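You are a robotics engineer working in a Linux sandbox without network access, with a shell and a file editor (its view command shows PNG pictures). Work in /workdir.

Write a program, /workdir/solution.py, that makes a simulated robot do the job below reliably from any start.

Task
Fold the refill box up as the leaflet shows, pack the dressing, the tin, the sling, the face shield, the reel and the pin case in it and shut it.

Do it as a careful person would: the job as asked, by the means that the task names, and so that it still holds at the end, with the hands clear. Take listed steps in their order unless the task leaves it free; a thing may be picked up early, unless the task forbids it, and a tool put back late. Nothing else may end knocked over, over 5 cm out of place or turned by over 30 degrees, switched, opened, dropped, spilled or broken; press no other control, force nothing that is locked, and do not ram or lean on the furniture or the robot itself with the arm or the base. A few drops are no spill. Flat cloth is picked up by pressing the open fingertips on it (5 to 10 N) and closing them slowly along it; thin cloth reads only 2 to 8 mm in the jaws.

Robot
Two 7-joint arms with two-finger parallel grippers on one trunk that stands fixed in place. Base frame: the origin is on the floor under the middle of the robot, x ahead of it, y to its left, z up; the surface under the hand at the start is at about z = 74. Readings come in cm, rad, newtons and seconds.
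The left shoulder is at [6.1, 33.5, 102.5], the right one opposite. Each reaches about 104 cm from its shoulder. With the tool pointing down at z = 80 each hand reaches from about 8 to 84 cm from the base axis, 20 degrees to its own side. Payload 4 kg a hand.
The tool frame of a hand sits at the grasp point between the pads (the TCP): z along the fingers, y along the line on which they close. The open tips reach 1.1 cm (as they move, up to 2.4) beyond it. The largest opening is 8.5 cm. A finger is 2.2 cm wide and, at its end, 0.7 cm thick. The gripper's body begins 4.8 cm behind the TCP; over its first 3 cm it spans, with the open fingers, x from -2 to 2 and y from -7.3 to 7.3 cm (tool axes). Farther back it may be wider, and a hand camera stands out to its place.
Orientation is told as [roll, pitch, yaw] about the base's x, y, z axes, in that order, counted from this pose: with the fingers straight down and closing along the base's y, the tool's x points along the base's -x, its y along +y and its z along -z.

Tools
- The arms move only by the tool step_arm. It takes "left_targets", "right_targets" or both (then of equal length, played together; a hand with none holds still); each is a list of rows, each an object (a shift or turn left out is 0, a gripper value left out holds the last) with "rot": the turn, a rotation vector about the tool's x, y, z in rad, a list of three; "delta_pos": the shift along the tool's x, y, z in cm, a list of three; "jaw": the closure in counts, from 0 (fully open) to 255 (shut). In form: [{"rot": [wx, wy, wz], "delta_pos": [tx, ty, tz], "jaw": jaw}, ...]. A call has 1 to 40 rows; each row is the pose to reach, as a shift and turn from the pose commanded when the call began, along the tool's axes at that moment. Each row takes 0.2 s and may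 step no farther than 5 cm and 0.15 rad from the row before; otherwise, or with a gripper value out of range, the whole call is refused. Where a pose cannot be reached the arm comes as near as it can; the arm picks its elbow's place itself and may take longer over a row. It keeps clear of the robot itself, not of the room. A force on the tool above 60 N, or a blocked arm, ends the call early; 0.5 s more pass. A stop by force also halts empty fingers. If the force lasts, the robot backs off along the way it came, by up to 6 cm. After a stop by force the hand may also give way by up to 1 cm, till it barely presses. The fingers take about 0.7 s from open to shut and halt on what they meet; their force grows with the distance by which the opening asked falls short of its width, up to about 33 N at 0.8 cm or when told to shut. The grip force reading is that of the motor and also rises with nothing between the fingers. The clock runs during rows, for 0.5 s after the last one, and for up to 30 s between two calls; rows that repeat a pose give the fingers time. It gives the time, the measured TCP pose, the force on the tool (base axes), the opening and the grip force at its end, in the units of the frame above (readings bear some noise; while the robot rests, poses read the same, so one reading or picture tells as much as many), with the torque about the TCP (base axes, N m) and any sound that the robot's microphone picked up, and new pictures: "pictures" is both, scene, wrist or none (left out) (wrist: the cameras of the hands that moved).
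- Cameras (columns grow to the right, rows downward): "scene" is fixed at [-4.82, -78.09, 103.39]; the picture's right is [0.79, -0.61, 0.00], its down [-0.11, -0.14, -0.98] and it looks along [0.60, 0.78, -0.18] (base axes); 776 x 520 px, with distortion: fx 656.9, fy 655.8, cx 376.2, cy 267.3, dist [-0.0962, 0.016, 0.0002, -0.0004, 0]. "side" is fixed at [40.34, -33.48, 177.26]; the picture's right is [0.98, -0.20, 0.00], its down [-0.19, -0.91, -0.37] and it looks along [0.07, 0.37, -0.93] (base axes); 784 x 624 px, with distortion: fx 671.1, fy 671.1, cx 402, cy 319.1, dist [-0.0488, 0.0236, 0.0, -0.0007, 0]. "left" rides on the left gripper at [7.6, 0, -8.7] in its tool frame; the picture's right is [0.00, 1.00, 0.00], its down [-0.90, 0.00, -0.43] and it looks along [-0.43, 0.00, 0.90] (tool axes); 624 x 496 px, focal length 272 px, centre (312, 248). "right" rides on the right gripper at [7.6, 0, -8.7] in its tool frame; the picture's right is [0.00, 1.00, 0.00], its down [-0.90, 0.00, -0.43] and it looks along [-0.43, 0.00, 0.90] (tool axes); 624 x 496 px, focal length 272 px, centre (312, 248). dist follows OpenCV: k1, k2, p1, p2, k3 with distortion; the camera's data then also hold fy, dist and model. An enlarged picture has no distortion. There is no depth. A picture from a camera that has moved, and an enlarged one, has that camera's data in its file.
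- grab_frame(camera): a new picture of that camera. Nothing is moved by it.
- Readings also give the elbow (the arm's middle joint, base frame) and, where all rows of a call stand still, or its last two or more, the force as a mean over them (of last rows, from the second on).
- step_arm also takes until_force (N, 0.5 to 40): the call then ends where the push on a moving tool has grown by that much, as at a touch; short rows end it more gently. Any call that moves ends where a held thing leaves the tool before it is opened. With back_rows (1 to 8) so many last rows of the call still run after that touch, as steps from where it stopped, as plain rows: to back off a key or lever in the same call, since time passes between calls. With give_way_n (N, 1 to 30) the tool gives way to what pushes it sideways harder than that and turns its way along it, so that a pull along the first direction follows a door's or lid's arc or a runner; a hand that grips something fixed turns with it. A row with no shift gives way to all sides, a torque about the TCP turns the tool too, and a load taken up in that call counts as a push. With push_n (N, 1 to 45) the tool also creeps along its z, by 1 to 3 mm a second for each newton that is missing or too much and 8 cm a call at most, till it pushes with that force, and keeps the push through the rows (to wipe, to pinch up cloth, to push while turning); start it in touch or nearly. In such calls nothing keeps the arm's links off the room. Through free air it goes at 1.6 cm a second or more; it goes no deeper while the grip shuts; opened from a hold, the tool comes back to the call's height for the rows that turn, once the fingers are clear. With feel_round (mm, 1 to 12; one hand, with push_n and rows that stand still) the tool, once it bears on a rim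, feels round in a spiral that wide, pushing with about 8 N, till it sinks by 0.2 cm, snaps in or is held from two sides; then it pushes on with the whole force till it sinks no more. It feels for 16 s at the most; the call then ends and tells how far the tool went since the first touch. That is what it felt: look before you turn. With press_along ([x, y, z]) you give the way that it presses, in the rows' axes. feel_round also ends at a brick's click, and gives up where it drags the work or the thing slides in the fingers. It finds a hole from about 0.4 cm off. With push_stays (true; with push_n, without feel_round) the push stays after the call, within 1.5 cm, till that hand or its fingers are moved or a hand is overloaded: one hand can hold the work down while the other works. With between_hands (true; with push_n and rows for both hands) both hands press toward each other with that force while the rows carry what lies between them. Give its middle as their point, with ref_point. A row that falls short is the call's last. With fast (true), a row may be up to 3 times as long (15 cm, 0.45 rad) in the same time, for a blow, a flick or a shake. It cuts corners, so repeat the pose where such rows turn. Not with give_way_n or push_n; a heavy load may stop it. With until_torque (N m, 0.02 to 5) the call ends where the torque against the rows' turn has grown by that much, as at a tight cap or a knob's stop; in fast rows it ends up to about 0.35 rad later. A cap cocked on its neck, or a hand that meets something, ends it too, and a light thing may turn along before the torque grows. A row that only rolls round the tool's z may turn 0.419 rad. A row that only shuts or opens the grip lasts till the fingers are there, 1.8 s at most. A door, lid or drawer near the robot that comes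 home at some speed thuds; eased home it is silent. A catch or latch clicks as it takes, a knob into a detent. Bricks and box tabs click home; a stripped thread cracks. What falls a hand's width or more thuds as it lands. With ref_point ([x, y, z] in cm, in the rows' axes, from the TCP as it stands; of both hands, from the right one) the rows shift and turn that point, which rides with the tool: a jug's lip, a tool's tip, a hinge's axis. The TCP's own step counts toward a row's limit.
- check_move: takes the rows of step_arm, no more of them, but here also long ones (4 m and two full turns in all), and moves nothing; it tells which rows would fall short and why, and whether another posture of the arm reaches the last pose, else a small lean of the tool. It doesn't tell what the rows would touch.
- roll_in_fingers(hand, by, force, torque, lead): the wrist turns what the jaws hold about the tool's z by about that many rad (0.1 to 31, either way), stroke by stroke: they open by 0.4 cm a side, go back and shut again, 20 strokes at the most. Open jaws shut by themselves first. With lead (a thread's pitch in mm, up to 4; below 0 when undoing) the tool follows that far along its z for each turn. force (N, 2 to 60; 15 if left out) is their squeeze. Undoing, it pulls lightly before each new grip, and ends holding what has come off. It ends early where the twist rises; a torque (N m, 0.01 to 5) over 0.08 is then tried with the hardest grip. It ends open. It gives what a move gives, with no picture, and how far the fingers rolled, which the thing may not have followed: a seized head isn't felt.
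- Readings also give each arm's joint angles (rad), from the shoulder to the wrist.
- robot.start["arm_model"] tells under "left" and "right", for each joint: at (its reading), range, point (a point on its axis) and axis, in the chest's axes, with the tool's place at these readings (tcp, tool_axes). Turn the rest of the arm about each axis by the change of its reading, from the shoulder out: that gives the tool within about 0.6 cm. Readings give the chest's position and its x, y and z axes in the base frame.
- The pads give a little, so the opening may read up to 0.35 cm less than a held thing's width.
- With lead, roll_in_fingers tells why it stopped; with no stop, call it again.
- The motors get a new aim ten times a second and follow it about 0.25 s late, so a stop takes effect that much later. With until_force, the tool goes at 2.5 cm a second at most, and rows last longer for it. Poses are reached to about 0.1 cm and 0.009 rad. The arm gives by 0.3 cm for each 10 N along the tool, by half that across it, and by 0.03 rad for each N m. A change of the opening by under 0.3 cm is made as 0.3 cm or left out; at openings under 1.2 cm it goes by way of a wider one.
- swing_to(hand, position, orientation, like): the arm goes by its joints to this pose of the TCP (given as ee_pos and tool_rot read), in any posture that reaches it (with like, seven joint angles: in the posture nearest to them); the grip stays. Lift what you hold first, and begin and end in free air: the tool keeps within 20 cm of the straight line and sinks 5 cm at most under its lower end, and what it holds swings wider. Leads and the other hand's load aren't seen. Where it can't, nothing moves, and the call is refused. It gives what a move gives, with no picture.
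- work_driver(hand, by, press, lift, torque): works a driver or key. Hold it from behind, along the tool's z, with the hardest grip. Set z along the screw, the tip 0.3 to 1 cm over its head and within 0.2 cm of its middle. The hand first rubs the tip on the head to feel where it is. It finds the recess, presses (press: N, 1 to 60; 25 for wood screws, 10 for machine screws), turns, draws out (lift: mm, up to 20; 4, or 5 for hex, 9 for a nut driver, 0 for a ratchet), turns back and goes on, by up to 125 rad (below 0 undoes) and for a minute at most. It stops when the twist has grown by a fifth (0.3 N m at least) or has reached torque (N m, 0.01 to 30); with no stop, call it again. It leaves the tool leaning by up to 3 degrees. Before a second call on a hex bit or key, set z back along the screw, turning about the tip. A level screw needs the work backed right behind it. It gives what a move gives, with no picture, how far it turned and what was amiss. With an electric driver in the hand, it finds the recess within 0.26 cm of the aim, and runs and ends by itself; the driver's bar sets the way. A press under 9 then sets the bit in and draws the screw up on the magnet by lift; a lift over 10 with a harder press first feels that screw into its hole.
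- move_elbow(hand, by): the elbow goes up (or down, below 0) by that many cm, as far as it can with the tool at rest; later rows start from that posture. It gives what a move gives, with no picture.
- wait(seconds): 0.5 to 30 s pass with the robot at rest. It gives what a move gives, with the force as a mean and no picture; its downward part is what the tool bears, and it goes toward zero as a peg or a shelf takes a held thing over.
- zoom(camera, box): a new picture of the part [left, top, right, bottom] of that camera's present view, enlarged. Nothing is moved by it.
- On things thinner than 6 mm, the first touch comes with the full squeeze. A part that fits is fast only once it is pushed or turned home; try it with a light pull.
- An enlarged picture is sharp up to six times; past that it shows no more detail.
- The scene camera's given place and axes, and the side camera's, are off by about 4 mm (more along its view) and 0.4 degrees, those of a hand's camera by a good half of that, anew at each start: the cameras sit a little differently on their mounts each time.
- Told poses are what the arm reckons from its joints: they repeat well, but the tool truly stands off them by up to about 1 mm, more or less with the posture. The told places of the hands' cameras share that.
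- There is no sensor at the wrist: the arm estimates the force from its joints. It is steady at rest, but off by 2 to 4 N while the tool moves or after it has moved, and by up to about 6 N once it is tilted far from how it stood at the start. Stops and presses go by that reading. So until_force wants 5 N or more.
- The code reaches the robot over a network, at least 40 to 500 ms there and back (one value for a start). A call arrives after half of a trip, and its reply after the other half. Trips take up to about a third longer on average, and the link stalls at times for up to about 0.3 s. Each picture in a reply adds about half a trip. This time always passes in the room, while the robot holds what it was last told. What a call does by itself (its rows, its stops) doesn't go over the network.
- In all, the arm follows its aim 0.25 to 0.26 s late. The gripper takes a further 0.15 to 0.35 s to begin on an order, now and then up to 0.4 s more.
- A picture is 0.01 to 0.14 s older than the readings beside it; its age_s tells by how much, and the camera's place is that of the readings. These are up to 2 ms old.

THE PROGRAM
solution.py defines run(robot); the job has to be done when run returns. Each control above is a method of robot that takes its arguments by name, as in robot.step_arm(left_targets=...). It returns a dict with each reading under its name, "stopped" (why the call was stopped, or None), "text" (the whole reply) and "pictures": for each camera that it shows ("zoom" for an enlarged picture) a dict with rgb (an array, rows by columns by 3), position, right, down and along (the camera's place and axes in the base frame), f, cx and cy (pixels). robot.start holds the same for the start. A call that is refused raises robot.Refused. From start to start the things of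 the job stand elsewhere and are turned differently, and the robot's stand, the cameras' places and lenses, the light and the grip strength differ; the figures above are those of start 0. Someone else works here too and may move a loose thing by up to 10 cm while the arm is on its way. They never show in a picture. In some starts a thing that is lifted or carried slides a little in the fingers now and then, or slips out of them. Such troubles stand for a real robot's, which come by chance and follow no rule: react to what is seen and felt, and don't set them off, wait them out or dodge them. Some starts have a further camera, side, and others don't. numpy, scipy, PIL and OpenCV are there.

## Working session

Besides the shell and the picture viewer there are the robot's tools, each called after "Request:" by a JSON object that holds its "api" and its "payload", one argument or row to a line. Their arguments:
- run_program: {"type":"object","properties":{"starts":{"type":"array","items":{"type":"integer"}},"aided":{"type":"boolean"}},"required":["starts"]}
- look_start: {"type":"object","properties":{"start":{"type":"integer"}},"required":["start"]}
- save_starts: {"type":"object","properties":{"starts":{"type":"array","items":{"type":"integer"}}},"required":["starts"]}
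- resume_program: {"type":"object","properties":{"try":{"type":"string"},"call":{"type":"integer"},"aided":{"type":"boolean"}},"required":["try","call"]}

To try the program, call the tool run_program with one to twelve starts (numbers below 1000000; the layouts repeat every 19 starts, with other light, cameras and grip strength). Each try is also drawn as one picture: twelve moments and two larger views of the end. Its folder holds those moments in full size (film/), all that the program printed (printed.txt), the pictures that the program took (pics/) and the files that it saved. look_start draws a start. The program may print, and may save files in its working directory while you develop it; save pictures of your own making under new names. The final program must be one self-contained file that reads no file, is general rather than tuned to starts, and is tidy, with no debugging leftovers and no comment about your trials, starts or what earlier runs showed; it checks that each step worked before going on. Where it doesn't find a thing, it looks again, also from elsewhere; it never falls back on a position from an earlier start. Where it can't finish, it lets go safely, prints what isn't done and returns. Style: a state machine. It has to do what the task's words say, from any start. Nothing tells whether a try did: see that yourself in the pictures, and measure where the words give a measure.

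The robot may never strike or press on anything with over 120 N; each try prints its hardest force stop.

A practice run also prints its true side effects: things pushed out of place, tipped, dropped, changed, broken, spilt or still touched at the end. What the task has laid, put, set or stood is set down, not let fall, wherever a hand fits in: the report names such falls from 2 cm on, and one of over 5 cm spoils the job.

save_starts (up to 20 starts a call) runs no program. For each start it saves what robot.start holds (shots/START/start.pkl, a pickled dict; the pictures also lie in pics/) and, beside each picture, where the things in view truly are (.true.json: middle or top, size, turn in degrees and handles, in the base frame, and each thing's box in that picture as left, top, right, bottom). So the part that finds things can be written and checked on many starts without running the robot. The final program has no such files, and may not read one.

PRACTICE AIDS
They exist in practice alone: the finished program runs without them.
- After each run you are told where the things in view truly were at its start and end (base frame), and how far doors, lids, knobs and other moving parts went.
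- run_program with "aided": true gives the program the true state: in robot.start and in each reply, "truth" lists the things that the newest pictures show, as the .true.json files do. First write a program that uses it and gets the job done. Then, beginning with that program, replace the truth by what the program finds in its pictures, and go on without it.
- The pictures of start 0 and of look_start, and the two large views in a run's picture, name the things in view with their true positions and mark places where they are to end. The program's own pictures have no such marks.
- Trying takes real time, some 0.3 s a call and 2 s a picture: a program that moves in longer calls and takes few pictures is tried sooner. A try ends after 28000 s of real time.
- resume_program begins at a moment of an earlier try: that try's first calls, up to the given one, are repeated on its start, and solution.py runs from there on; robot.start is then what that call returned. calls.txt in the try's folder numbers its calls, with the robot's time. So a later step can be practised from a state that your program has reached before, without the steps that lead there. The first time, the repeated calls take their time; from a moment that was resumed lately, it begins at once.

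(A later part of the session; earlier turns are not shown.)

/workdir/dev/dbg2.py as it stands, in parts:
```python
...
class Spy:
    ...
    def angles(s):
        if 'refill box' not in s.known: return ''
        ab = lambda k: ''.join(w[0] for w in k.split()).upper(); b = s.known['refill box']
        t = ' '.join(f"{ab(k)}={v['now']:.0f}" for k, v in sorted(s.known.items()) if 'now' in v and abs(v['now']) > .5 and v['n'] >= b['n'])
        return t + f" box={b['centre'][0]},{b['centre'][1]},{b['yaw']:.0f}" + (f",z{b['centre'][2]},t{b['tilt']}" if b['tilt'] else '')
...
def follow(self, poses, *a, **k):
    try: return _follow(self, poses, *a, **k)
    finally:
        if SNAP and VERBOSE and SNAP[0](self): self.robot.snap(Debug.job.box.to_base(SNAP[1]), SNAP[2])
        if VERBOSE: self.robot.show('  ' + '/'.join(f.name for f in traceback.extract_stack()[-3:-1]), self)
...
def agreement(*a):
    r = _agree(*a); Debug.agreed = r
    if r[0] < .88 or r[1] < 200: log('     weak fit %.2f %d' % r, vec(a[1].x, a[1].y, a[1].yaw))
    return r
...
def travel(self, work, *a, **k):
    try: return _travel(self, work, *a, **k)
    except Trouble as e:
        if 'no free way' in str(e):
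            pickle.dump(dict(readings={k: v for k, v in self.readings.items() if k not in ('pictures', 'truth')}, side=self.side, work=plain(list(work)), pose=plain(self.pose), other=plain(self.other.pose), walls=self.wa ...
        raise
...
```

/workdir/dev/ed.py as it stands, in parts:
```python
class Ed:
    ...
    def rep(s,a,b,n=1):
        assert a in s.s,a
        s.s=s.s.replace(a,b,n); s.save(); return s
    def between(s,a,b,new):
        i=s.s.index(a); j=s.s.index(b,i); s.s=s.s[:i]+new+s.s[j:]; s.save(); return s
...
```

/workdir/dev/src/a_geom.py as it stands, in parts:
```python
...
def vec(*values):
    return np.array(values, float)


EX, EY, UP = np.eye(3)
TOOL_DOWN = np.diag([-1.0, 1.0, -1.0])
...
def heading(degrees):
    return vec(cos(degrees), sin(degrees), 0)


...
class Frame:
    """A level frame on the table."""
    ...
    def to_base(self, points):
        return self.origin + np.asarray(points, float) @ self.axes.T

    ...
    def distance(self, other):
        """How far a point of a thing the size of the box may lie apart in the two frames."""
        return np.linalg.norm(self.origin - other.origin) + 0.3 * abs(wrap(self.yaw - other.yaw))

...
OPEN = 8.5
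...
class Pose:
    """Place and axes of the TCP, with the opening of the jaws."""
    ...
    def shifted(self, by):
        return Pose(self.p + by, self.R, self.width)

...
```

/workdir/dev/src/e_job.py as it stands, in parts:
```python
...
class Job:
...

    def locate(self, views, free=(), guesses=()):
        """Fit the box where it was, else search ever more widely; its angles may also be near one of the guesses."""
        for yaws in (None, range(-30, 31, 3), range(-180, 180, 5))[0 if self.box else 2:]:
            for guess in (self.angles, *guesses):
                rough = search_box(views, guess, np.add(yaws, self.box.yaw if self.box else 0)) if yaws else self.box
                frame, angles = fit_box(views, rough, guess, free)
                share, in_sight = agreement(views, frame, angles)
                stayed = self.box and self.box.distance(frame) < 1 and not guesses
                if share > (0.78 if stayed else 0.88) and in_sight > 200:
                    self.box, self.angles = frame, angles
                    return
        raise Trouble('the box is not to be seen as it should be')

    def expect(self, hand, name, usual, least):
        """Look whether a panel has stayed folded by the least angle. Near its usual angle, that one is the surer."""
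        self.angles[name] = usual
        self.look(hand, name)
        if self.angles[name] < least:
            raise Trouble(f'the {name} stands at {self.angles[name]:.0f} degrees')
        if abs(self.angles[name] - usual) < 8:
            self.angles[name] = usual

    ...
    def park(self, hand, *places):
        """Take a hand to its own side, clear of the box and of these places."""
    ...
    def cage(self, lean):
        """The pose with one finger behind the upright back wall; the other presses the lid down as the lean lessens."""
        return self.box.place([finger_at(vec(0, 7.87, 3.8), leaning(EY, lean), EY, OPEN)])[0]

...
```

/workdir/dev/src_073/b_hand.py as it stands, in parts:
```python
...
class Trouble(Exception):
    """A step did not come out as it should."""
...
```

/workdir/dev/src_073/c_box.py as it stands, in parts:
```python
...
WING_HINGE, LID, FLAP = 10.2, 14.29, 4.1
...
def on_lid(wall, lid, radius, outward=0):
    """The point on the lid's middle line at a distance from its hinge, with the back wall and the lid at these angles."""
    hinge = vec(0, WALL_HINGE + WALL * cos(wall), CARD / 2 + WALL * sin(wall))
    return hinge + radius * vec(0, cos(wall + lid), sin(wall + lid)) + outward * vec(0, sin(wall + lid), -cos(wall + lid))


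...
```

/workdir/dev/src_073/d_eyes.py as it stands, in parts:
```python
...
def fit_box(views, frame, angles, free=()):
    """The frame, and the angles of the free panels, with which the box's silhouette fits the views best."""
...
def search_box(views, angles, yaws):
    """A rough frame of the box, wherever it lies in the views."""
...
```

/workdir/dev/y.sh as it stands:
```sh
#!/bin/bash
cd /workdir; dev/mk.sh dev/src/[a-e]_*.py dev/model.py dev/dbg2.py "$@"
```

```bash
cd /workdir; sed -n 421,900p dev/src/e_job.py
```

```text
            right.follow([shut.shifted(-pull * self.box.axes[:, 1]).opened(1.3)] * 12)
            if 'click' in left.heard + right.heard:
                break
            right.follow([shut] * 6)
        right.wait(2)
        right.follow([shut.opened(1.5)] * 3)
        left.release()
        left.shift(vec(0, 10, 5))
        right.follow([right.pose.opened(3)] * 3 + [right.pose.shifted(8 * UP).opened(3), right.pose.shifted(14 * UP).opened(OPEN)])
        if 'click' not in left.heard + right.heard:
            raise Trouble('the tabs have not clicked')
        self.angles.update(ERECT)
        self.expect(right, 'front wall', ERECT['front wall'], 78)
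        return 'bring_box'

    def bring_box(self):
        """Slide the box up to the tray."""
        self.move_box(self.free_spot([(-9, -10), (9, -10)], 12), 2.5)
        return 'crease_wings'

    def crease_wings(self):
        for side in ('far', 'near'):
            if self.angles[f'{side} wing'] < 74:
                self.hold('lid by right')
                self.crease(self.left, f'{side} wing', vec(ENDS[side] * WING_HINGE, 21.8, 0), ENDS[side] * EX, 4.1, 13, 8, 93.5)
        return 'crease_flap'

    def crease_flap(self):
        """Fold the flap only so far that it will still spring against the inner wall and hold the lid shut."""
        if self.angles['flap'] < 35:
            self.hold('lid by right')
            at = self.raise_panel(self.left, FLAP_HINGE * EY, EY, FLAP, 13, 81, [(-0.5, 3)] * 9)
            self.left.follow([at(3.2, 2.5), at(3.2, 6), at(3, 14)])
            self.expect(self.left, 'flap', 51, 35)
        return 'raise_back_wall'

    def raise_back_wall(self):
        """Take the lid by its flap and swing it up with the back wall."""
        left = self.left
        self.hold('front wall by right')

        def at(angle, lean, width):
            along = leaning(-EY, lean)
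            return self.box.place([tips_at(on_lid(angle, 0, LID) - 1.5 * along, along, EY, width)])[0]

        def swing():
            return [at(angle, max(0, 0.68 * (angle - 20)), 0) for angle in (*range(10, 91, 10), 97)]

        left.travel([at(0, 0, OPEN).shifted(11 * UP), at(0, 0, 7), *swing()])
        self.look(left)
        left.follow([at(0, 0, 7).shifted(5 * UP), at(0, 0, 7)] + [at(0, 0, 0)] * 6, step=2)
        if not 0.05 < left.opening < 0.7:
            raise Trouble('the flap is not between the fingers')
        left.follow(swing() + swing()[-1:] * 8, step=2, carrying=True)
        left.follow([at(angle, 0.8 * (angle - 35), 0) for angle in (85, 70, 55)] + [at(55, 16, 5)] * 3, step=2)
        left.follow([at(55, 16, 5).shifted(6 * UP), at(55, 0, OPEN).shifted(10 * UP + 6 * self.box.axes[:, 1])])
        self.expect(left, 'back wall', 36.5, 20)
        self.let_go()
        return 'pick'

    # ------------------------------------------------------------ packing

    def spot_things(self, view):
        """Note where the things in the view lie; tells which were seen."""
        seen = {name: frame for name, thing in THINGS.items() if (frame := find_thing(view, thing))}
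        self.things.update(seen)
        return seen

    def lies_packed(self, name):
        """Whether a thing lies on the box's floor, clear of where the wings and the flap will go."""
        frame = self.things[name]
        frame = Frame(frame.x, frame.y, self.box.yaw) if THINGS[name].round else frame
        x, y, _ = self.box.to_local(frame.to_base(block(THINGS[name].size))).T
        return np.abs(x).max() < 10 and y.min() > -5.9 and y.max() < 6.6

    def search(self, name):
        """Look for a thing from one place after another."""
        tray, box = self.table.tray, self.box.origin
        places = [tray + vec(*by, 0) for by in ((0, 0), (9, 5), (-9, -5), (0, -12))] + [box, (tray + box) / 2, box + vec(9, -6, 0)]
        for place in [self.things[name].origin] + places if name in self.things else places:
            with contextlib.suppress(Trouble):
                if name in self.spot_things(self.overlook(place, 21)):
                    return
        raise Trouble(f'the {name} is not found')

    def grip(self, frame, lean, width, height=0):
        """The pose that has a thing in this frame between the jaws, lifted by a height."""
        pose = tips_at(vec(0, 0, GRIP_HEIGHT + 1.1 * abs(sin(lean)) + height), leaning(EX, lean), EY, 4)
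        return frame.place([pose.opened(width)])[0]

    def clearance(self, name, points):
        """How far the points lie from the box's walls and from the things other than the named one."""
        gaps = [outside(points, frame, THINGS[other]) for other, frame in self.things.items() if other != name]
        return np.min(gaps + [np.abs(outside(points, self.box, INSIDE))], axis=0)

    def finger_room(self, name, frame, width):
        return self.clearance(name, frame.to_base(fingers_beside(width))).min()

    def roomiest(self, name, frame, reach):
        """The place for a thing, within this reach of the frame, that leaves enough room for it and for the fingers."""
        size = THINGS[name].size
        points = frame.to_base(np.vstack([rim(block(size)[[0, 2, 6, 4]]), fingers_beside(size[1])]))
        shifts = np.array(list(itertools.product(*[np.linspace(-reach, reach, 11)] * 2, [0])))
        room = np.minimum(self.clearance(name, points + shifts[:, None]), 0.7)
        best = shifts[np.argmax(room.min(1) + room.mean(1) - 0.1 * np.linalg.norm(shifts, axis=1))]
        return Frame(*(frame.origin + best)[:2], frame.yaw)

    def seat(self, name):
        return Frame(*self.box.to_base(THINGS[name].place)[:2], self.box.yaw)

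    def grasp(self, name):
        """The frame and the width at which to grip a thing: by its sides if the fingers fit there, else by its ends."""
        frame, (length, width, _) = self.things[name], THINGS[name].size
        ways = [(frame.yaw, width), (frame.yaw + 90, length)]
        if THINGS[name].round:
            ways = [(self.box.yaw + more, width) for more in (0, 30, -30, 60, -60, 90)]
        grasps = [(Frame(frame.x, frame.y, yaw), width) for yaw, width in ways]
        return max(grasps, key=lambda grasp: min(self.finger_room(name, *grasp), FINGER_ROOM))

    def porter(self, name, frame):
        """A hand, and a lean of it, that reaches both a thing in this frame and its place in the box."""
        for leans, hand in itertools.product(((0, 12, -12), (25, -25)), (self.right, self.left)):
            for lean in leans:
                if all(hand.reaches([self.grip(end, way, OPEN, height) for height in (0, 12)])
                       for end, way in ((frame, lean), (self.seat(name), -abs(lean)))):
                    return hand, lean
        raise Trouble(f'the {name} is out of reach')

    def settle(self, hand, goal, slack):
        """Lower the hand to a pose, or until it meets something no more than the slack above it."""
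        above = goal.p + slack * UP
        blocked = hand.feel(above - hand.pose.p, 10, carrying=bool(self.carried))
        if blocked or hand.feel(-slack * UP, 6) and hand.pose.p[2] > above[2] + 0.15:
            raise Trouble(f'the {hand.side} hand does not get down')

    def unhand(self, hand):
        """Open the fingers just enough to leave the thing, and rise to where it can be seen."""
        hand.follow([hand.pose.opened(hand.pose.width + 1)] * 4)
        self.carried = None
        hand.follow([hand.pose.shifted(6 * UP), hand.pose.shifted(12 * UP).opened(OPEN)])

    def pick(self):
        """Take the next thing that is not in the box yet. One that keeps failing waits for the others."""
        name = min((name for name in THINGS if name not in self.packed), key=lambda name: self.picks[name] // 3, default=None)
        if name is None:
            return 'check_contents'
        if self.picks[name] > MOST_TRIES:
            return 'give_up'
        self.picks[name] += 1
        if name not in self.things:
            self.search(name)
        for _ in range(4):
            aim = self.grasp(name)[0]
            hand, lean = self.porter(name, aim)
            self.make_room(hand, aim.origin)
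            hand.travel([self.grip(aim, lean, OPEN, 11), self.grip(aim, lean, OPEN)])
            if name not in self.spot_things(self.picture(hand)):
                self.search(name)
            elif np.linalg.norm(self.things[name].origin - aim.origin) < 1.5:
                break
        else:
            raise Trouble(f'the {name} does not lie still')
        frame, width = self.grasp(name)
        frame = Frame(frame.x, frame.y, aim.yaw + wrap(frame.yaw - aim.yaw, 180))
        opening = width + 2 * np.clip(self.finger_room(name, frame, width) - 0.15, 0.35, 0.85)
        hand.travel([self.grip(frame, lean, opening, 5.5), self.grip(frame, lean, opening)], height=9)
        self.settle(hand, self.grip(frame, lean, opening), 0.5)
        self.carried = name, hand, lean, frame
        for less in (-0.15, 0.3, 0.7):          # a thing that is nearly square may lie the other way round
            hand.follow([hand.pose.opened(width - less)] * 4)
            if hand.grips:
                return 'put' if width == THINGS[name].size[1] else 'move_aside'
        raise Trouble(f'the {name} is not between the fingers')

    def move_aside(self):
        """Shift a thing that is held by its ends away from its neighbours, so that it can be taken by its sides."""
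        name, hand = self.carried[:2]
        goal = self.roomiest(name, self.things[name], 2.5)
        hand.shift(0.3 * UP, carrying=True)
        hand.feel(goal.origin - self.things[name].origin, 10)
        hand.shift(-0.3 * UP)
        self.things[name] = goal
        self.unhand(hand)
        return 'pick'

    def put(self):
        """Set the carried thing down at its place in the box."""
        name, hand, lean, _ = self.carried

        def at(height):
            return self.grip(self.roomiest(name, self.seat(name), 0.8), -abs(lean), hand.pose.width, height)

        hand.shift(CARRY_HEIGHT * UP, step=2.5, carrying=True)
        hand.travel([at(CARRY_HEIGHT), at(0)], height=9, either_way=not lean, carrying=True)
        self.look(hand)
        hand.follow([at(CARRY_HEIGHT)], carrying=True)
        if not hand.grips:
            raise Trouble(f'the {name} has slipped from the fingers')
        self.settle(hand, at(-0.9), 1.7)
        self.unhand(hand)
        view = self.picture(hand)
        self.locate([view])
        if name not in self.spot_things(view):
            self.search(name)
        astray = np.linalg.norm(self.things[name].origin - self.seat(name).origin) > 1.2 and self.picks[name] < 5
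        if self.lies_packed(name) and not astray:
            self.packed.add(name)
        return 'pick'

    def check_contents(self):
        self.things = {name: self.seat(name) for name in THINGS}
        view = self.overlook(self.box.to_base(vec(-2, -4, 0)), 19)
        self.locate([view])
        for name in THINGS.keys() - self.spot_things(view).keys():
            self.search(name)
        self.packed = set(filter(self.lies_packed, THINGS))
        return 'tip_lid' if len(self.packed) == len(THINGS) else 'pick'

    # ------------------------------------------------------------ shutting

    def is_shut(self):
        return self.angles['back wall'] + self.angles['lid'] > 172

    def cage(self, lean):
        """The pose with one finger behind the upright back wall; the other presses the lid down as the lean lessens."""
        return self.box.place([finger_at(vec(0, 7.87, 3.8), leaning(EY, lean), EY, OPEN)])[0]

    def tip_lid(self):
        """Push the lid up and over from behind, and end with the back wall and the lid between the open fingers."""
        left = self.left
        if self.is_shut():
            return 'check_lid'
        self.hold('front wall by right')

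        def edge(wall, lid, radius, lean, roll=0):
            along, rear = leaning(EY, lean), vec(0, cos(lean), -sin(lean))
            point = on_lid(wall, lid, min(radius, 14.4), CARD / 2) + along * max(0, radius - 14.4) + 1.1 * rear
            return tips_at(point, along, EX * cos(roll) + rear * sin(roll), 0.6)

        def flat(lid, radius, lean):
            point = on_lid(90, lid, radius, CARD / 2) + 0.75 * vec(0, cos(lean), -sin(lean)) * (lid < 90 - lean)
            return finger_at(point, leaning(EY, lean), -EY, OPEN)

        up = [edge(*place) for place in ((22, 2, 16.8, 12), (38, 4, 16.8, 12), (55, 7, 16.6, 12), (72, 10, 12.5, 16),
                                         (88, 13, 11.5, 20), (90, 25, 10, 26))]
        over = [edge(90, 30, 9.5, 28, 45), edge(90, 35, 9, 30, 90)]
        over += blend(over[-1], flat(40, 8.5, 33), 8) + [flat(52, 7.8, 35)]
        behind, up, over = (self.box.place(poses) for poses in ([edge(22, 0, 16.8, 12).shifted(1.5 * EY)], up, over))
        left.travel(behind + up + over + [self.cage(10)], height=24)
        left.follow(up, step=2)
        left.follow(over + [self.cage(35), self.cage(33)], step=1)
        if self.right.measured().p[2] < self.right.pose.p[2] - 0.7:
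            raise Trouble('the box has slid from under the right hand')
        return 'tuck_flap'

    def tuck_flap(self):
        """The right fingertips steer the flap in behind the front wall while the left hand brings the lid down."""
        left, right = self.left, self.right

        def tips(y, z, lean=35):
            return self.box.place([tips_at(vec(0, y - 1.1 * cos(lean), z - 1.1 * sin(lean)), leaning(-EY, lean), EX, 4)])[0]

        right.release(0.25)
        self.held = None
        right.follow([right.pose.shifted(-7 * right.pose.R[:, 2]), tips(-12, 12), tips(-8.2, 11)])
        right.follow([tips(-7.7, 9.3), tips(-7, 8.4), tips(-5.7, 7.8)], step=0.6)
        for lean, places in ((27.5, [(-5.9, 6.8), (-6, 6.5, 25)]), (22, [(-6.15, 6.5, 25)]), (19, [(-6.35, 6.5, 25)]), (16, [])):
            left.follow([self.cage(lean)], angle=0.04)
            if places:
                right.follow([tips(*place) for place in places], step=0.6, angle=0.06)
        right.follow([tips(-9, 7.5), tips(-16, 14)], step=2)
        left.follow([self.cage(9)] + [self.cage(7)] * 20, angle=0.04)
        left.follow([left.pose.shifted(self.box.axes @ vec(0, 0.5, z)) for z in (0.8, 1.8)], step=0.3)
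        left.shift(12 * UP, step=2)
        return 'check_lid'

    def check_lid(self):
        self.angles.update(dict.fromkeys(COVER, 90))
        self.locate([self.overlook(self.box.to_base(vec(3, -5, 0)), 19)], COVER[:2])
        if not self.is_shut():
            raise Trouble('the lid is not shut')
        self.park(self.left)
        self.park(self.right)
        return None

    # ------------------------------------------------------------ after a mishap

    def set_back(self):
        """If the carried thing is still between the fingers, set it down where it was taken, or else where the hand is."""
        name, hand, lean, frame = self.carried
        if hand.grips:
            with contextlib.suppress(Trouble, self.robot.Refused):
                if np.linalg.norm((hand.pose.p - frame.origin)[:2]) > 2:
                    hand.travel([self.grip(frame, lean, hand.pose.width, CARRY_HEIGHT)], height=9, carrying=True)
            hand.feel(UP * (TABLE + 1 - hand.pose.p[2]), 6)
        self.carried = None
        del self.things[name]

    def clear_hands(self):
        """Let go of everything and raise the hands; the one that holds the box down goes last."""
        for hand in (self.left, self.right):
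            hand.pose = hand.pose if hand.bearing else hand.measured()
        with contextlib.suppress(Trouble, self.robot.Refused):
            if self.carried:
                self.set_back()
        for hand in sorted((self.left, self.right), key=lambda hand: bool(hand.bearing)):
            with contextlib.suppress(Trouble, self.robot.Refused):
                hand.release()
                if hand.pose.p[2] < TABLE + 15:
                    loose = hand.pose.opened(min(hand.opening + 1.2, OPEN))
                    hand.follow([loose] * 3 + [loose.shifted(-3 * loose.R[:, 2]), loose.shifted(UP * (TABLE + 17 - loose.p[2]))], step=2)
        self.held = self.carried = None

    def recover(self):
        """Clear the hands, see from several places how the box stands now, and go on from the state that fits."""
        self.clear_hands()
        panels, state = RETRIES.get(self.failed, ((), self.failed))
        if state != 'survey':
            self.park(self.right)
            views = []
            for way in np.array([0, 120, 240]) + 40 * self.mishaps['recover']:
                with contextlib.suppress(Trouble):
                    self.left.travel([Pose(self.box.to_base(vec(3, 4, 24)) + 10 * heading(way), TOOL_DOWN, OPEN)], height=22)
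                views.append(self.picture(self.left))
            self.locate(views, panels, [self.angles_before.get(state, self.angles)])
            if self.spot and self.angles['back wall'] < 20:
                self.move_box(self.spot, 3.5)
        return state

    def give_up(self):
        self.clear_hands()
        undone = ['folding the box up'] if self.angles['back wall'] < 20 else []
        undone += [f'packing the {name}' for name in THINGS if name not in self.packed]
        print('Not done:', ', '.join(undone + ['shutting the box']))
        return None


def run(robot):
    job, state = Job(robot), 'survey'
    while state:
        state = job.step(state)
```

```bash
cd /workdir; cat dev/r.sh; cat tmp/x_flap.py; cat dev/g.sh; cat dev/l.sh; cat tmp/rec.py; ls dev; ls runs | tail -20
```

```text
#!/bin/bash
# r.sh <snapshot pkl or -> <stop states, comma separated, or -> [extra py file]
cd /workdir
{ if [ "$1" = - ]; then echo "BLOB=None"; else echo "BLOB='$(base64 -w0 $1)'"; fi
  echo "STOP='$2'.split(',')"; echo "def run(robot): drive(robot, BLOB, STOP)"; } > tmp/run.py
dev/y.sh tmp/run.py $3
def bad(j):
    del Debug.tuck_flap
    left, right = j.left, j.right
    right.release(0.25); j.held = None
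    right.follow([right.pose.shifted(-7 * right.pose.R[:, 2])])
    for lean in (27.5, 22, 19, 16): left.follow([j.cage(lean)], angle=0.04)
    left.follow([j.cage(9)] + [j.cage(7)] * 20, angle=0.04)
    left.follow([left.pose.shifted(j.box.axes @ vec(0, 0.5, z)) for z in (0.8, 1.8)], step=0.3)
    left.shift(12 * UP, step=2)
    return 'check_lid'
Debug.tuck_flap = bad
MOST_TRIES = 3
#!/bin/bash
# short log of all starts of a run: troubles, weak or wrong looks, key states
cd /workdir; n=${1:-$(ls runs | tail -1 | cut -c1-3)}
for d in runs/${n}_*; do echo "== $d"; python3 - $d <<'P'
import sys,re,numpy as np
n=0
for l in open(sys.argv[1]+'/log.txt'):
    l=re.sub(r'\s+',' ',l).replace('[ ','[').replace(' ]',']').replace('e=[0. 0. 0.] ','')
    m=re.match(r'\[(\d+)\]',l); n=int(m[1]) if m else n
    if 'LOOK' in l:
        e=re.search(r'err \[(.*?)\] (\S+) (\d+)',l)
        if e:
            v=np.abs(np.array(e[1].split(),float)); bad=v[:2].max()>.45 or v[2]>1.6 or float(e[2])<.88
            bad|=any(abs(float(a)-float(b))>12 for a,b in re.findall(r'=(-?\d+)\((-?\d+)\)',l) if b not in('-0',))
            if bad: print(l[:150])
    elif 'STATE' in l:
        if re.search('STATE (raise_front|roll|press|bring|tip_lid|tuck|check_lid|end|recover)',l): print(re.sub(r' (LBE|RBE|LFE|RFE)=(8[5-9]|9[0-3])| (LLW|RLW)=9[2-6]','',l)[:130])
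    elif 'THINGS' in l:
        bad=[f'{a}={b}' for a,b in re.findall(r'(\w+) ?=\[(.*?)\]',l) if np.abs(np.array(b.split(),float)*[1,1,.06]).max()>.6]
        if bad: print(f'[{n}] THINGS',*bad)
    elif re.search('TROUBLE|EXC|Error|File',l) or (l.startswith(' (') and 'held thing' not in l and 'click' not in l): print(f'[{n}]',l[:170])
P
done; date
#!/bin/bash
# l.sh <run dir> <from> <to> : log without the static angles
awk -F'[][]' -v a=$2 -v b=$3 '!/^\[/ {if(on) print; next} {on=($2>=a && $2<=b); if(on) print}' $1/log.txt | sed -E "s/ (${4:-LBE|RBE|LFE|RFE|LS|RS|FW|IW|WT|LLW|RLW})=[0-9]+//g; s/ +/ /g; s/\[ /[/g; s/ \]/]/g" | cut -c1-150
exec(open('/workdir/dev/lib.py').read())
N=(370,372,374,376,378,380,382,384,386)
V=[load(f'runs/079_start10/v{n}.pkl') for n in N]; d=V[-1][1]; box=Frame(*d['box'])
A0=dict(d['angles']); A=dict(A0); A.update({'back wall':52,'lid':52,'flap':51}); T=Frame(49.1,8.8,0); F=('back wall','lid','flap')
show=lambda fr,a,vs: (vec(fr.x,fr.y,fr.yaw),[round(a[n]) for n in F],np.round(agreement(vs,fr,a),2))
for n,(v,_) in zip(N,V):
    print(n,T.to_local(v.position),v.axes[:,2],np.round(agreement([v],T,A),2),*show(*fit_box([v],box,A0,F),[v]))
good=[v for v,_ in V if T.to_local(v.position)[1]<3]; print(len(good))
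for vs in (good,[v for v,_ in V[:3]],[v for v,_ in V[3:6]],[v for v,_ in V[6:]]):
    for dy in (0,-3,3,-6):
        t=time.time(); print(dy,*show(*fit_box(vs,Frame(box.x,box.y+dy,box.yaw),A0,F),vs),round(time.time()-t,1))
base.py
clean_077.py
dbg.py
dbg2.py
e1.py
e10.py
e11.py
e12.py
e13.py
e14.py
e15.py
e16.py
e17.py
e18.py
e19.py
e2.py
e20.py
e21.py
e22.py
e23.py
e3.py
e4.py
e5.py
e6.py
e7.py
e8.py
e9.py
ed.py
f1.py
fake.py
g.sh
l.sh
layouts.py
lib.py
m.sh
mk.sh
model.py
noway.py
ops.py
prim.py
r.sh
rect.py
seg.sh
sheet.py
src
src_069
src_073
v.py
x.sh
y.sh
072_start12
072_start5
072_start6
072_start8
073_start13
073_start14
073_start15
073_start16
073_start17
074_start6
075_start6
076_start6
077_start190
077_start192
077_start193
077_start194
077_start196
077_start208
078_start10
079_start10
```

```bash
cd /workdir; cp -r dev/src dev/src_077; cat > tmp/ed1.py <<'EOF'
exec(open('/workdir/dev/ed.py').read()); e=Ed('e')
e.between("    def locate(self, views, free=(), guesses=()):", "    def expect(", '''    def locate(self, views, free=(), guesses=()):
        """Fit the box where it was, else search ever more widely.

        With guesses at its angles, it may have been pushed as well, and the best of several fits counts."""
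        shifts = [(0, 0), (0, -3), (0, 3), (0, -6), (-3, 0), (3, 0)] if guesses else [(0, 0)]
        for yaws in (None, range(-30, 31, 3), range(-180, 180, 5))[0 if self.box else 2:]:
            fits = []
            for guess in (self.angles, *guesses):
                if yaws:
                    starts = [search_box(views, guess, np.add(yaws, self.box.yaw if self.box else 0))]
                else:
                    starts = [Frame(self.box.x + x, self.box.y + y, self.box.yaw) for x, y in shifts]
                fits += [fit_box(views, start, guess, free) for start in starts]
            (share, in_sight), frame, angles = max(((agreement(views, *fit), *fit) for fit in fits), key=lambda fit: fit[0])
            stayed = self.box and self.box.distance(frame) < 1 and not guesses
            if share > (0.78 if stayed else 0.88) and in_sight > 200:
                self.box, self.angles = frame, angles
                return
        raise Trouble('the box is not to be seen as it should be')

''')
e.rep("""                    self.left.travel([Pose(self.box.to_base(vec(3, 4, 24)) + 10 * heading(way), TOOL_DOWN, OPEN)], height=22)
""","""                    self.left.travel([Pose(middle + 7 * heading(way), TOOL_DOWN, OPEN)], height=25)
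""")
e.rep("""            self.park(self.right)
            views = []
            for way in np.array""","""            middle, views = self.box.to_base(vec(4, 4 if self.angles['back wall'] < 20 else -3, 25)), []
            self.park(self.right, middle - 7 * EY)
            for way in np.array""")
e.rep("""        left.travel(behind + up + over + [self.cage(10)], height=24)
        left.follow(up, step=2)
        left.follow(over + [self.cage(35), self.cage(33)], step=1)
""","""        if self.angles['back wall'] + self.angles['lid'] > 52:             # the lid stands up already
            back = self.box.axes[:, 1]
            behind = [self.cage(15).shifted(back * (max(on_lid(self.angles['back wall'], self.angles['lid'], LID)[1], 12) + 4))]
            up, over = [self.cage(30).shifted(9 * back)], [self.cage(35).shifted(5 * back)]
        left.travel(behind + up + over + [self.cage(10)], height=26)
        left.follow(up, step=2)
        left.follow(over + [self.cage(35), self.cage(33)], step=1)
""")
EOF
cat dev/ed.py; python3 tmp/ed1.py; sed -n '/def locate/,/def expect/p' dev/src/e_job.py; grep -n "locate" -A25 dev/dbg2.py | head -70
```

```text
class Ed:
    def __init__(s,n): import glob; s.p=glob.glob(f'/workdir/dev/src/{n}_*.py')[0] if len(n)==1 else n; s.s=open(s.p).read()
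    def rep(s,a,b,n=1):
        assert a in s.s,a
        s.s=s.s.replace(a,b,n); s.save(); return s
    def between(s,a,b,new):
        i=s.s.index(a); j=s.s.index(b,i); s.s=s.s[:i]+new+s.s[j:]; s.save(); return s
    def save(s): open(s.p,'w').write(s.s)
    def locate(self, views, free=(), guesses=()):
        """Fit the box where it was, else search ever more widely.

        With guesses at its angles, it may have been pushed as well, and the best of several fits counts."""
        shifts = [(0, 0), (0, -3), (0, 3), (0, -6), (-3, 0), (3, 0)] if guesses else [(0, 0)]
        for yaws in (None, range(-30, 31, 3), range(-180, 180, 5))[0 if self.box else 2:]:
            fits = []
            for guess in (self.angles, *guesses):
                if yaws:
                    starts = [search_box(views, guess, np.add(yaws, self.box.yaw if self.box else 0))]
                else:
                    starts = [Frame(self.box.x + x, self.box.y + y, self.box.yaw) for x, y in shifts]
                fits += [fit_box(views, start, guess, free) for start in starts]
            (share, in_sight), frame, angles = max(((agreement(views, *fit), *fit) for fit in fits), key=lambda fit: fit[0])
            stayed = self.box and self.box.distance(frame) < 1 and not guesses
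            if share > (0.78 if stayed else 0.88) and in_sight > 200:
                self.box, self.angles = frame, angles
                return
        raise Trouble('the box is not to be seen as it should be')

    def expect(self, hand, name, usual, least):
70:    def locate(self, views, free=(), guesses=()):
71:        super().locate(views, free, guesses); S = self.robot; t = S.known.get('refill box'); b = self.box
72-        log(f'[{S.n}] LOOK', vec(b.x, b.y, b.yaw), 'err', vec(b.x - t['centre'][0], b.y - t['centre'][1], b.yaw - t['yaw']) if t else '', '%.2f %d' % self.agreed,
73-            *(f"{n}={self.angles[n]:.0f}({S.known.get(TRUE_NAME(n), {}).get('now', np.nan):.0f})" for n in free))
74-    def save(self, state):
75-        skip = ('robot', 'left', 'right', 'readings', 'arm', 'other', 'kin')
76-        d = {k: plain({a: b for a, b in o.__dict__.items() if a not in skip}) for k, o in (('job', self), ('left', self.left), ('right', self.right))}
77-        pickle.dump(dict(d, state=state, n=self.robot.n, known=self.robot.known), open('s%03d.pkl' % self.robot.n, 'wb'))
78-        self.robot.show('STATE ' + state)
79-    def load(self, blob):
80-        d = pickle.loads(base64.b64decode(blob))
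81-        for k, o in (('job', self), ('left', self.left), ('right', self.right)): o.__dict__.update(unplain(d[k], self))
82-        self.mishaps = collections.Counter(self.mishaps); self.picks = collections.Counter(self.picks); self.spot = self.spot or (self.table and self.box); self.robot.n = d['n']; self.robot.known = {**d['known'], **self.robot.known}
83-        return d['state']
84-
85-def drive(robot, blob=None, stop=(), state=None, prepare=None):
86-    j = Debug(Spy(robot)); first = j.load(blob) if blob else 'survey'; state = state or first
87-    Debug.job = j
88-    if prepare: prepare(j)
89-    try:
90-        while state:
91-            j.save(state)
92-            if state in stop: break
93-            state = j.step(state) if hasattr(j, 'step') else getattr(j, state)()
94-        else: j.save('end')
95-    except Exception:
96-        log(traceback.format_exc(limit=-3)); j.robot.show('EXC', j.left, j.right)
```

```bash
cd /workdir; dev/r.sh runs/072_start10/s335.pkl - tmp/x_flap.py; python3 -c "import ast;ast.parse(open('solution.py').read())"; wc solution.py
```

```text
  1736  10794 663180 solution.py
```

Request:
{"api": "resume_program", "payload": {
  "try": "072_start10",
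  "call": 335,
  "aided": true
}}

```text
start 10: the program ran to its end; ended at 807 s after 47 calls; force stops 0; side effects: none; picture: runs/080_start10/film.png
truly, at the start (base frame, cm): refill box middle [51.7, 18.5, 74.1], turned -1.0 degrees; dressing middle [55.0, -10.3, 75.3], turned 68.0 degrees; refill box inside top [51.7, 18.7, 74.3], turned -1.0 degrees; tin middle [51.2, -18.8, 75.3], turned 61.0 degrees; sling middle [62.9, -13.7, 75.4], turned 71.0 degrees; face shield middle [70.8, -17.2, 75.3], turned 63.0 degrees; reel middle [59.1, -22.3, 75.2], turned 64.0 degrees; pin case middle [66.9, -25.8, 75.2], turned 67.0 degrees; refill box left front ear middle [38.5, 8.4, 74.1], turned to -0.0 degrees (shut 90.0, open 0.0); refill tray middle [61.0, -18.0, 74.6], turned 66.0 degrees; refill box front wall middle [51.6, 8.4, 74.1], turned to -0.0 degrees (shut 90.0, open 0.0); refill box left side middle [38.6, 18.7, 74.1], turned to 0.0 degrees (shut 90.0, open 0.0); refill box wall top middle [51.6, 5.6, 74.1], turned to -0.0 degrees (shut 90.0, open 0.0); refill box inner wall middle [51.5, 2.9, 74.1], turned to -0.0 degrees (shut 90.0, open 0.0); refill box left back ear middle [38.8, 28.7, 74.1], turned to 0.0 degrees (shut 90.0, open 0.0); refill box back wall middle [51.9, 28.6, 74.1], turned to -0.0 degrees (shut 90.0, open 0.0)
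truly, at the end (base frame, cm): refill box middle [49.1, 11.0, 74.1], turned -1.0 degrees; dressing middle [43.1, 8.7, 75.2], turned -1.0 degrees; refill box inside top [49.1, 11.2, 74.3], turned -1.0 degrees; tin middle [50.4, 8.1, 75.2], turned 2.0 degrees; sling middle [55.2, 14.4, 75.3], turned 0.0 degrees; face shield middle [48.9, 14.2, 75.2], turned -1.0 degrees; reel middle [56.4, 8.6, 75.1], turned 63.0 degrees; pin case middle [42.7, 14.8, 75.1], turned -1.0 degrees; refill box wall top middle [49.1, 3.7, 79.1], turned to 86.7 degrees (shut 90.0, open 0.0); refill box left back ear middle [41.3, 18.5, 76.6], turned to 89.6 degrees (shut 90.0, open 0.0); refill box front wall middle [49.1, 3.3, 76.6], turned to 89.4 degrees (shut 90.0, open 0.0); refill box back wall middle [49.2, 18.8, 76.6], turned to 87.5 degrees (shut 90.0, open 0.0); refill box inner wall middle [49.1, 4.1, 76.7], turned to 92.5 degrees (shut 90.0, open 0.0); refill box lid flap middle [49.1, 4.5, 76.8], turned to 86.4 degrees (shut 90.0, open 0.0); refill tray middle [61.0, -18.0, 74.6], turned 66.0 degrees; refill box right back ear middle [57.2, 18.3, 76.6], turned to 89.6 degrees (shut 90.0, open 0.0)
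truly, parts that move: refill box left front ear turns from 90 (shut) to 0 (open) degrees: -0 at the start, -0 to -0 on the way, -0 at the end; refill box front wall turns from 90 (shut) to 0 (open) degrees: -0 at the start, -0 to 89.4 on the way, 89.4 at the end; refill box left side turns from 90 (shut) to 0 (open) degrees: 0 at the start, 0 to 89 on the way, 89 at the end; refill box wall top turns from 90 (shut) to 0 (open) degrees: -0 at the start, -0 to 87.2 on the way, 86.7 at the end; refill box inner wall turns from 90 (shut) to 0 (open) degrees: -0 at the start, -0 to 92.5 on the way, 92.5 at the end; refill box left back ear turns from 90 (shut) to 0 (open) degrees: 0 at the start, 0 to 90.1 on the way, 89.6 at the end; refill box back wall turns from 90 (shut) to 0 (open) degrees: -0 at the start, -0 to 90.5 on the way, 87.5 at the end; refill box lid flap turns from 90 (shut) to 0 (open) degrees: 51.2 at the start, 30.9 to 99.7 on the way, 86.4 at the end
check_lid: the lid is not shut
```

```bash
cd /workdir; dev/l.sh runs/080_start10 335 400 | tail -50
```

```text
[341] step/bad t=693 |l e=[0.02 -0.01 0.04] F=[-1.2 0.7 1.4] w=8.52 g=0 z=3.83 BW=90 L=81 LF=50 box=49.1,11.2,-1
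[342] step/bad t=698 |l e=[0.03 -0.2 0.48] F=[-2.4 -1.6 8.3] w=8.64 g=2 z=4.27 BW=90 L=86 LF=31 box=49.1,11.2,-1
[343] step/bad t=701 |l e=[0.01 0. 0.04] F=[-0.7 1.1 -0.6] w=8.52 g=0 z=5.64 BW=88 L=80 LF=40 box=49.1,11.2,-1
[344] bad/shift t=703 |l e=[-0.01 0.03 0.01] F=[-0.2 -1. -0.3] w=8.52 g=0 z=17.62 BW=56 L=55 LF=43 box=49.1,11.2,-1
[344] STATE check_lid t=703 BW=56 L=55 LF=43 box=49.1,11.2,-1
[345] travel/travel t=705 |l e=[-0.04 0.08 0.09] F=[-0.6 -0.9 -0.1] w=8.52 g=0 z=21.97 L=39 LF=43 box=49.1,11.2,-1
[347] travel/travel t=713 |r e=[-0.01 0.06 0.08] F=[-1.8 1.1 -0.1] w=8.48 g=0 z=17.95 L=39 LF=43 box=49.1,11.2,-1
[348] LOOK [49.2 11.25 -0.5] err [0.1 0.05 0.5] 0.99 916 back wall=43(56) lid=30(39)
TROUBLE check_lid: the lid is not shut
[348] STATE recover t=713 L=39 LF=43 box=49.1,11.2,-1
[349] travel/travel t=717 |r e=[0.06 0.08 0.03] F=[-1.1 1.5 0.7] w=8.48 g=0 z=21.89 BW=37 L=39 LF=43 box=49.1,11.2,-1
[350] travel/travel t=720 |l e=[0.08 -0.01 -0.05] F=[0.1 -0.8 -1.] w=8.52 g=0 z=23.83 L=39 LF=43 box=49.1,11.2,-1
[352] travel/travel t=723 |l e=[0.01 0.04 0.02] F=[-0.1 -1.2 1.4] w=8.52 g=0 z=23.90 BW=37 L=39 LF=43 box=49.1,11.2,-1
[354] travel/travel t=726 |l e=[0.06 -0.03 -0.12] F=[-0.3 -1.3 -0.8] w=8.52 g=0 z=23.76 LF=43 box=49.1,11.2,-1
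 weak fit 0.80 2199 [49.12 13.8 0.]
 weak fit 0.88 2628 [49.1 11.48 -0.19]
 weak fit 0.85 2630 [49.1 11.45 -0.5]
 weak fit 0.76 2265 [49.12 14.33 0.]
[355] LOOK [49.1 11.23 -0.44] err [-0. 0.03 0.56] 0.91 2649 back wall=43(37) lid=30(39) flap=52(43)
[355] STATE tip_lid t=726 L=39 LF=43 box=49.1,11.2,-1
[356] travel/travel t=752 |l e=[0.02 -0.02 0.02] F=[-0.8 -1.3 -0.1] w=8.52 g=0 z=21.91 BW=37 L=39 LF=43 box=49.1,11.2,-1
[357] travel/travel t=757 |r e=[0.03 0.03 -0.03] F=[1.1 0.8 0.5] w=8.48 g=0 z=10.96 L=39 LF=43 box=49.1,11.2,-1
[358] LOOK [49.22 11.28 -0.38] err [0.12 0.08 0.62] 0.99 945
[359] tip_lid/hold t=759 |r e=[0.05 0. -0.02] F=[0.8 0.6 1.] w=4.04 g=0 z=6.48 LF=43 box=49.1,11.2,-1
[360] feel/shift t=761 |r e=[0. 0. 0.] F=[0.2 -0.1 1.5] w=4.04 g=0 z=5.28 LF=43 box=49.1,11.3,-1
[361] hold/bear t=763 |r e=[0. 0. 0.] F=[0.7 1.5 14.2] w=4.04 g=1 z=5.21 LF=43 box=49.1,11.3,-1
[362] travel/travel t=766 |l e=[0.04 -0.11 0.01] F=[-0.6 -1.3 1.] w=8.52 g=0 z=3.80 BW=37 L=39 LF=43 box=49.1,11.3,-1
[363] step/tip_lid t=768 |l e=[-0.03 0.01 0.07] F=[-2. 0.1 0.6] w=8.48 g=0 z=3.88 BW=59 L=50 box=49.1,11.3,-1
[364] step/tip_lid t=770 |l e=[0.01 -0.04 0.05] F=[-4.4 0.8 -0.1] w=8.52 g=1 z=3.85 BW=88 L=67 LF=43 box=49.1,11.2,-1
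[364] STATE tuck_flap t=770 BW=88 L=67 LF=43 box=49.1,11.2,-1
[365] tuck_flap/release t=772 |r e=[0.09 0.23 -0.06] F=[0. -0.6 0.5] w=4.04 g=0 z=5.40 BW=87 L=67 LF=43 box=49.1,11.2,-1
[366] step/tuck_flap t=773 |r e=[0.05 -0.02 0.01] F=[0.5 -0.7 1.1] w=4.04 g=0 z=9.75 BW=86 L=68 LF=43 box=49.1,11.2,-1
[367] step/tuck_flap t=776 |r e=[0.04 -0.18 0.02] F=[0.4 -4.6 2.8] w=4.04 g=0 z=6.56 BW=85 L=72 LF=100 box=49.1,11.2,-1
[368] step/tuck_flap t=777 |l e=[0.02 0.16 0.21] F=[-2.4 3.4 2.6] w=8.56 g=1 z=3.98 BW=85 L=74 LF=99 box=49.1,11.2,-1
[369] step/tuck_flap t=779 |r e=[0.01 -0.14 -0.05] F=[0.7 -2.5 1.7] w=4.04 g=1 z=5.52 BW=86 L=78 LF=99 box=49.1,11.3,-1
[370] step/tuck_flap t=781 |l e=[0.08 0.11 0.22] F=[-4.2 4.2 4.2] w=8.56 g=1 z=4.01 BW=86 L=79 LF=99 box=49.2,11.2,-1
[371] step/tuck_flap t=782 |r e=[0.03 -0.17 -0.18] F=[2. -2. -0.6] w=4.04 g=0 z=5.39 BW=86 L=79 LF=97 box=49.2,11.2,-1
[372] step/tuck_flap t=783 |l e=[0.09 0.1 0.22] F=[-2.3 3.7 3.1] w=8.56 g=1 z=4.01 BW=86 L=81 LF=95 box=49.2,11.2,-1
[373] step/tuck_flap t=784 |r e=[-0.01 -0.15 -0.23] F=[1.8 -1.5 -0.6] w=4.04 g=0 z=5.34 BW=86 L=81 LF=92 box=49.2,11.2,-1
[374] step/tuck_flap t=785 |l e=[0.08 0.05 0.29] F=[-2.5 3. 5.7] w=8.60 g=1 z=4.09 BW=87 L=83 LF=92 box=49.2,11.2,-1
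[375] step/tuck_flap t=787 |r e=[-0.06 0.05 0.1] F=[0.7 0.1 -0.3] w=4.04 g=0 z=12.83 BW=87 L=85 LF=92 box=49.1,11.0,-1
[376] step/tuck_flap t=793 |l e=[0.02 -0. 0.08] F=[-1.5 0.3 1.8] w=8.56 g=1 z=3.88 BW=88 L=93 LF=86 box=49.1,11.0,-1
[377] step/tuck_flap t=796 |l e=[0.03 -0.01 0.01] F=[-1.4 -0.8 -0.4] w=8.52 g=0 z=5.60 BW=88 L=93 LF=86 box=49.1,11.0,-1
[378] tuck_flap/shift t=798 |l e=[-0.04 0.03 0.04] F=[-1.3 -1.4 -0.5] w=8.52 g=0 z=17.64 BW=88 L=93 LF=86 box=49.1,11.0,-1
[378] STATE check_lid t=798 BW=88 L=93 LF=86 box=49.1,11.0,-1
[379] travel/travel t=800 |l e=[0. 0.06 0.04] F=[-0.7 -1.6 0.5] w=8.52 g=0 z=21.94 L=93 LF=86 box=49.1,11.0,-1
[380] travel/travel t=804 |r e=[-0.07 0.02 -0.04] F=[0. 1.7 -0.1] w=8.52 g=0 z=17.84 BW=88 L=93 LF=86 box=49.1,11.0,-1
[381] LOOK [49.17 10.98 -0.62] err [0.07 -0.02 0.38] 1.00 965 back wall=86(88) lid=90(93)
[382] travel/travel t=807 |r e=[-0.11 -0.01 0.05] F=[-0.7 1.6 0.7] w=8.52 g=0 z=21.94 BW=88 LF=86 box=49.1,11.0,-1
[382] STATE end t=807 BW=88 LF=86 box=49.1,11.0,-1
```

```bash
cd /workdir; cat dev/src/[a-e]_*.py > solution.py; cp solution.py dev/clean_081.py; python3 -c "import solution"; wc solution.py
```

```text
 1608  9658 80500 solution.py
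```

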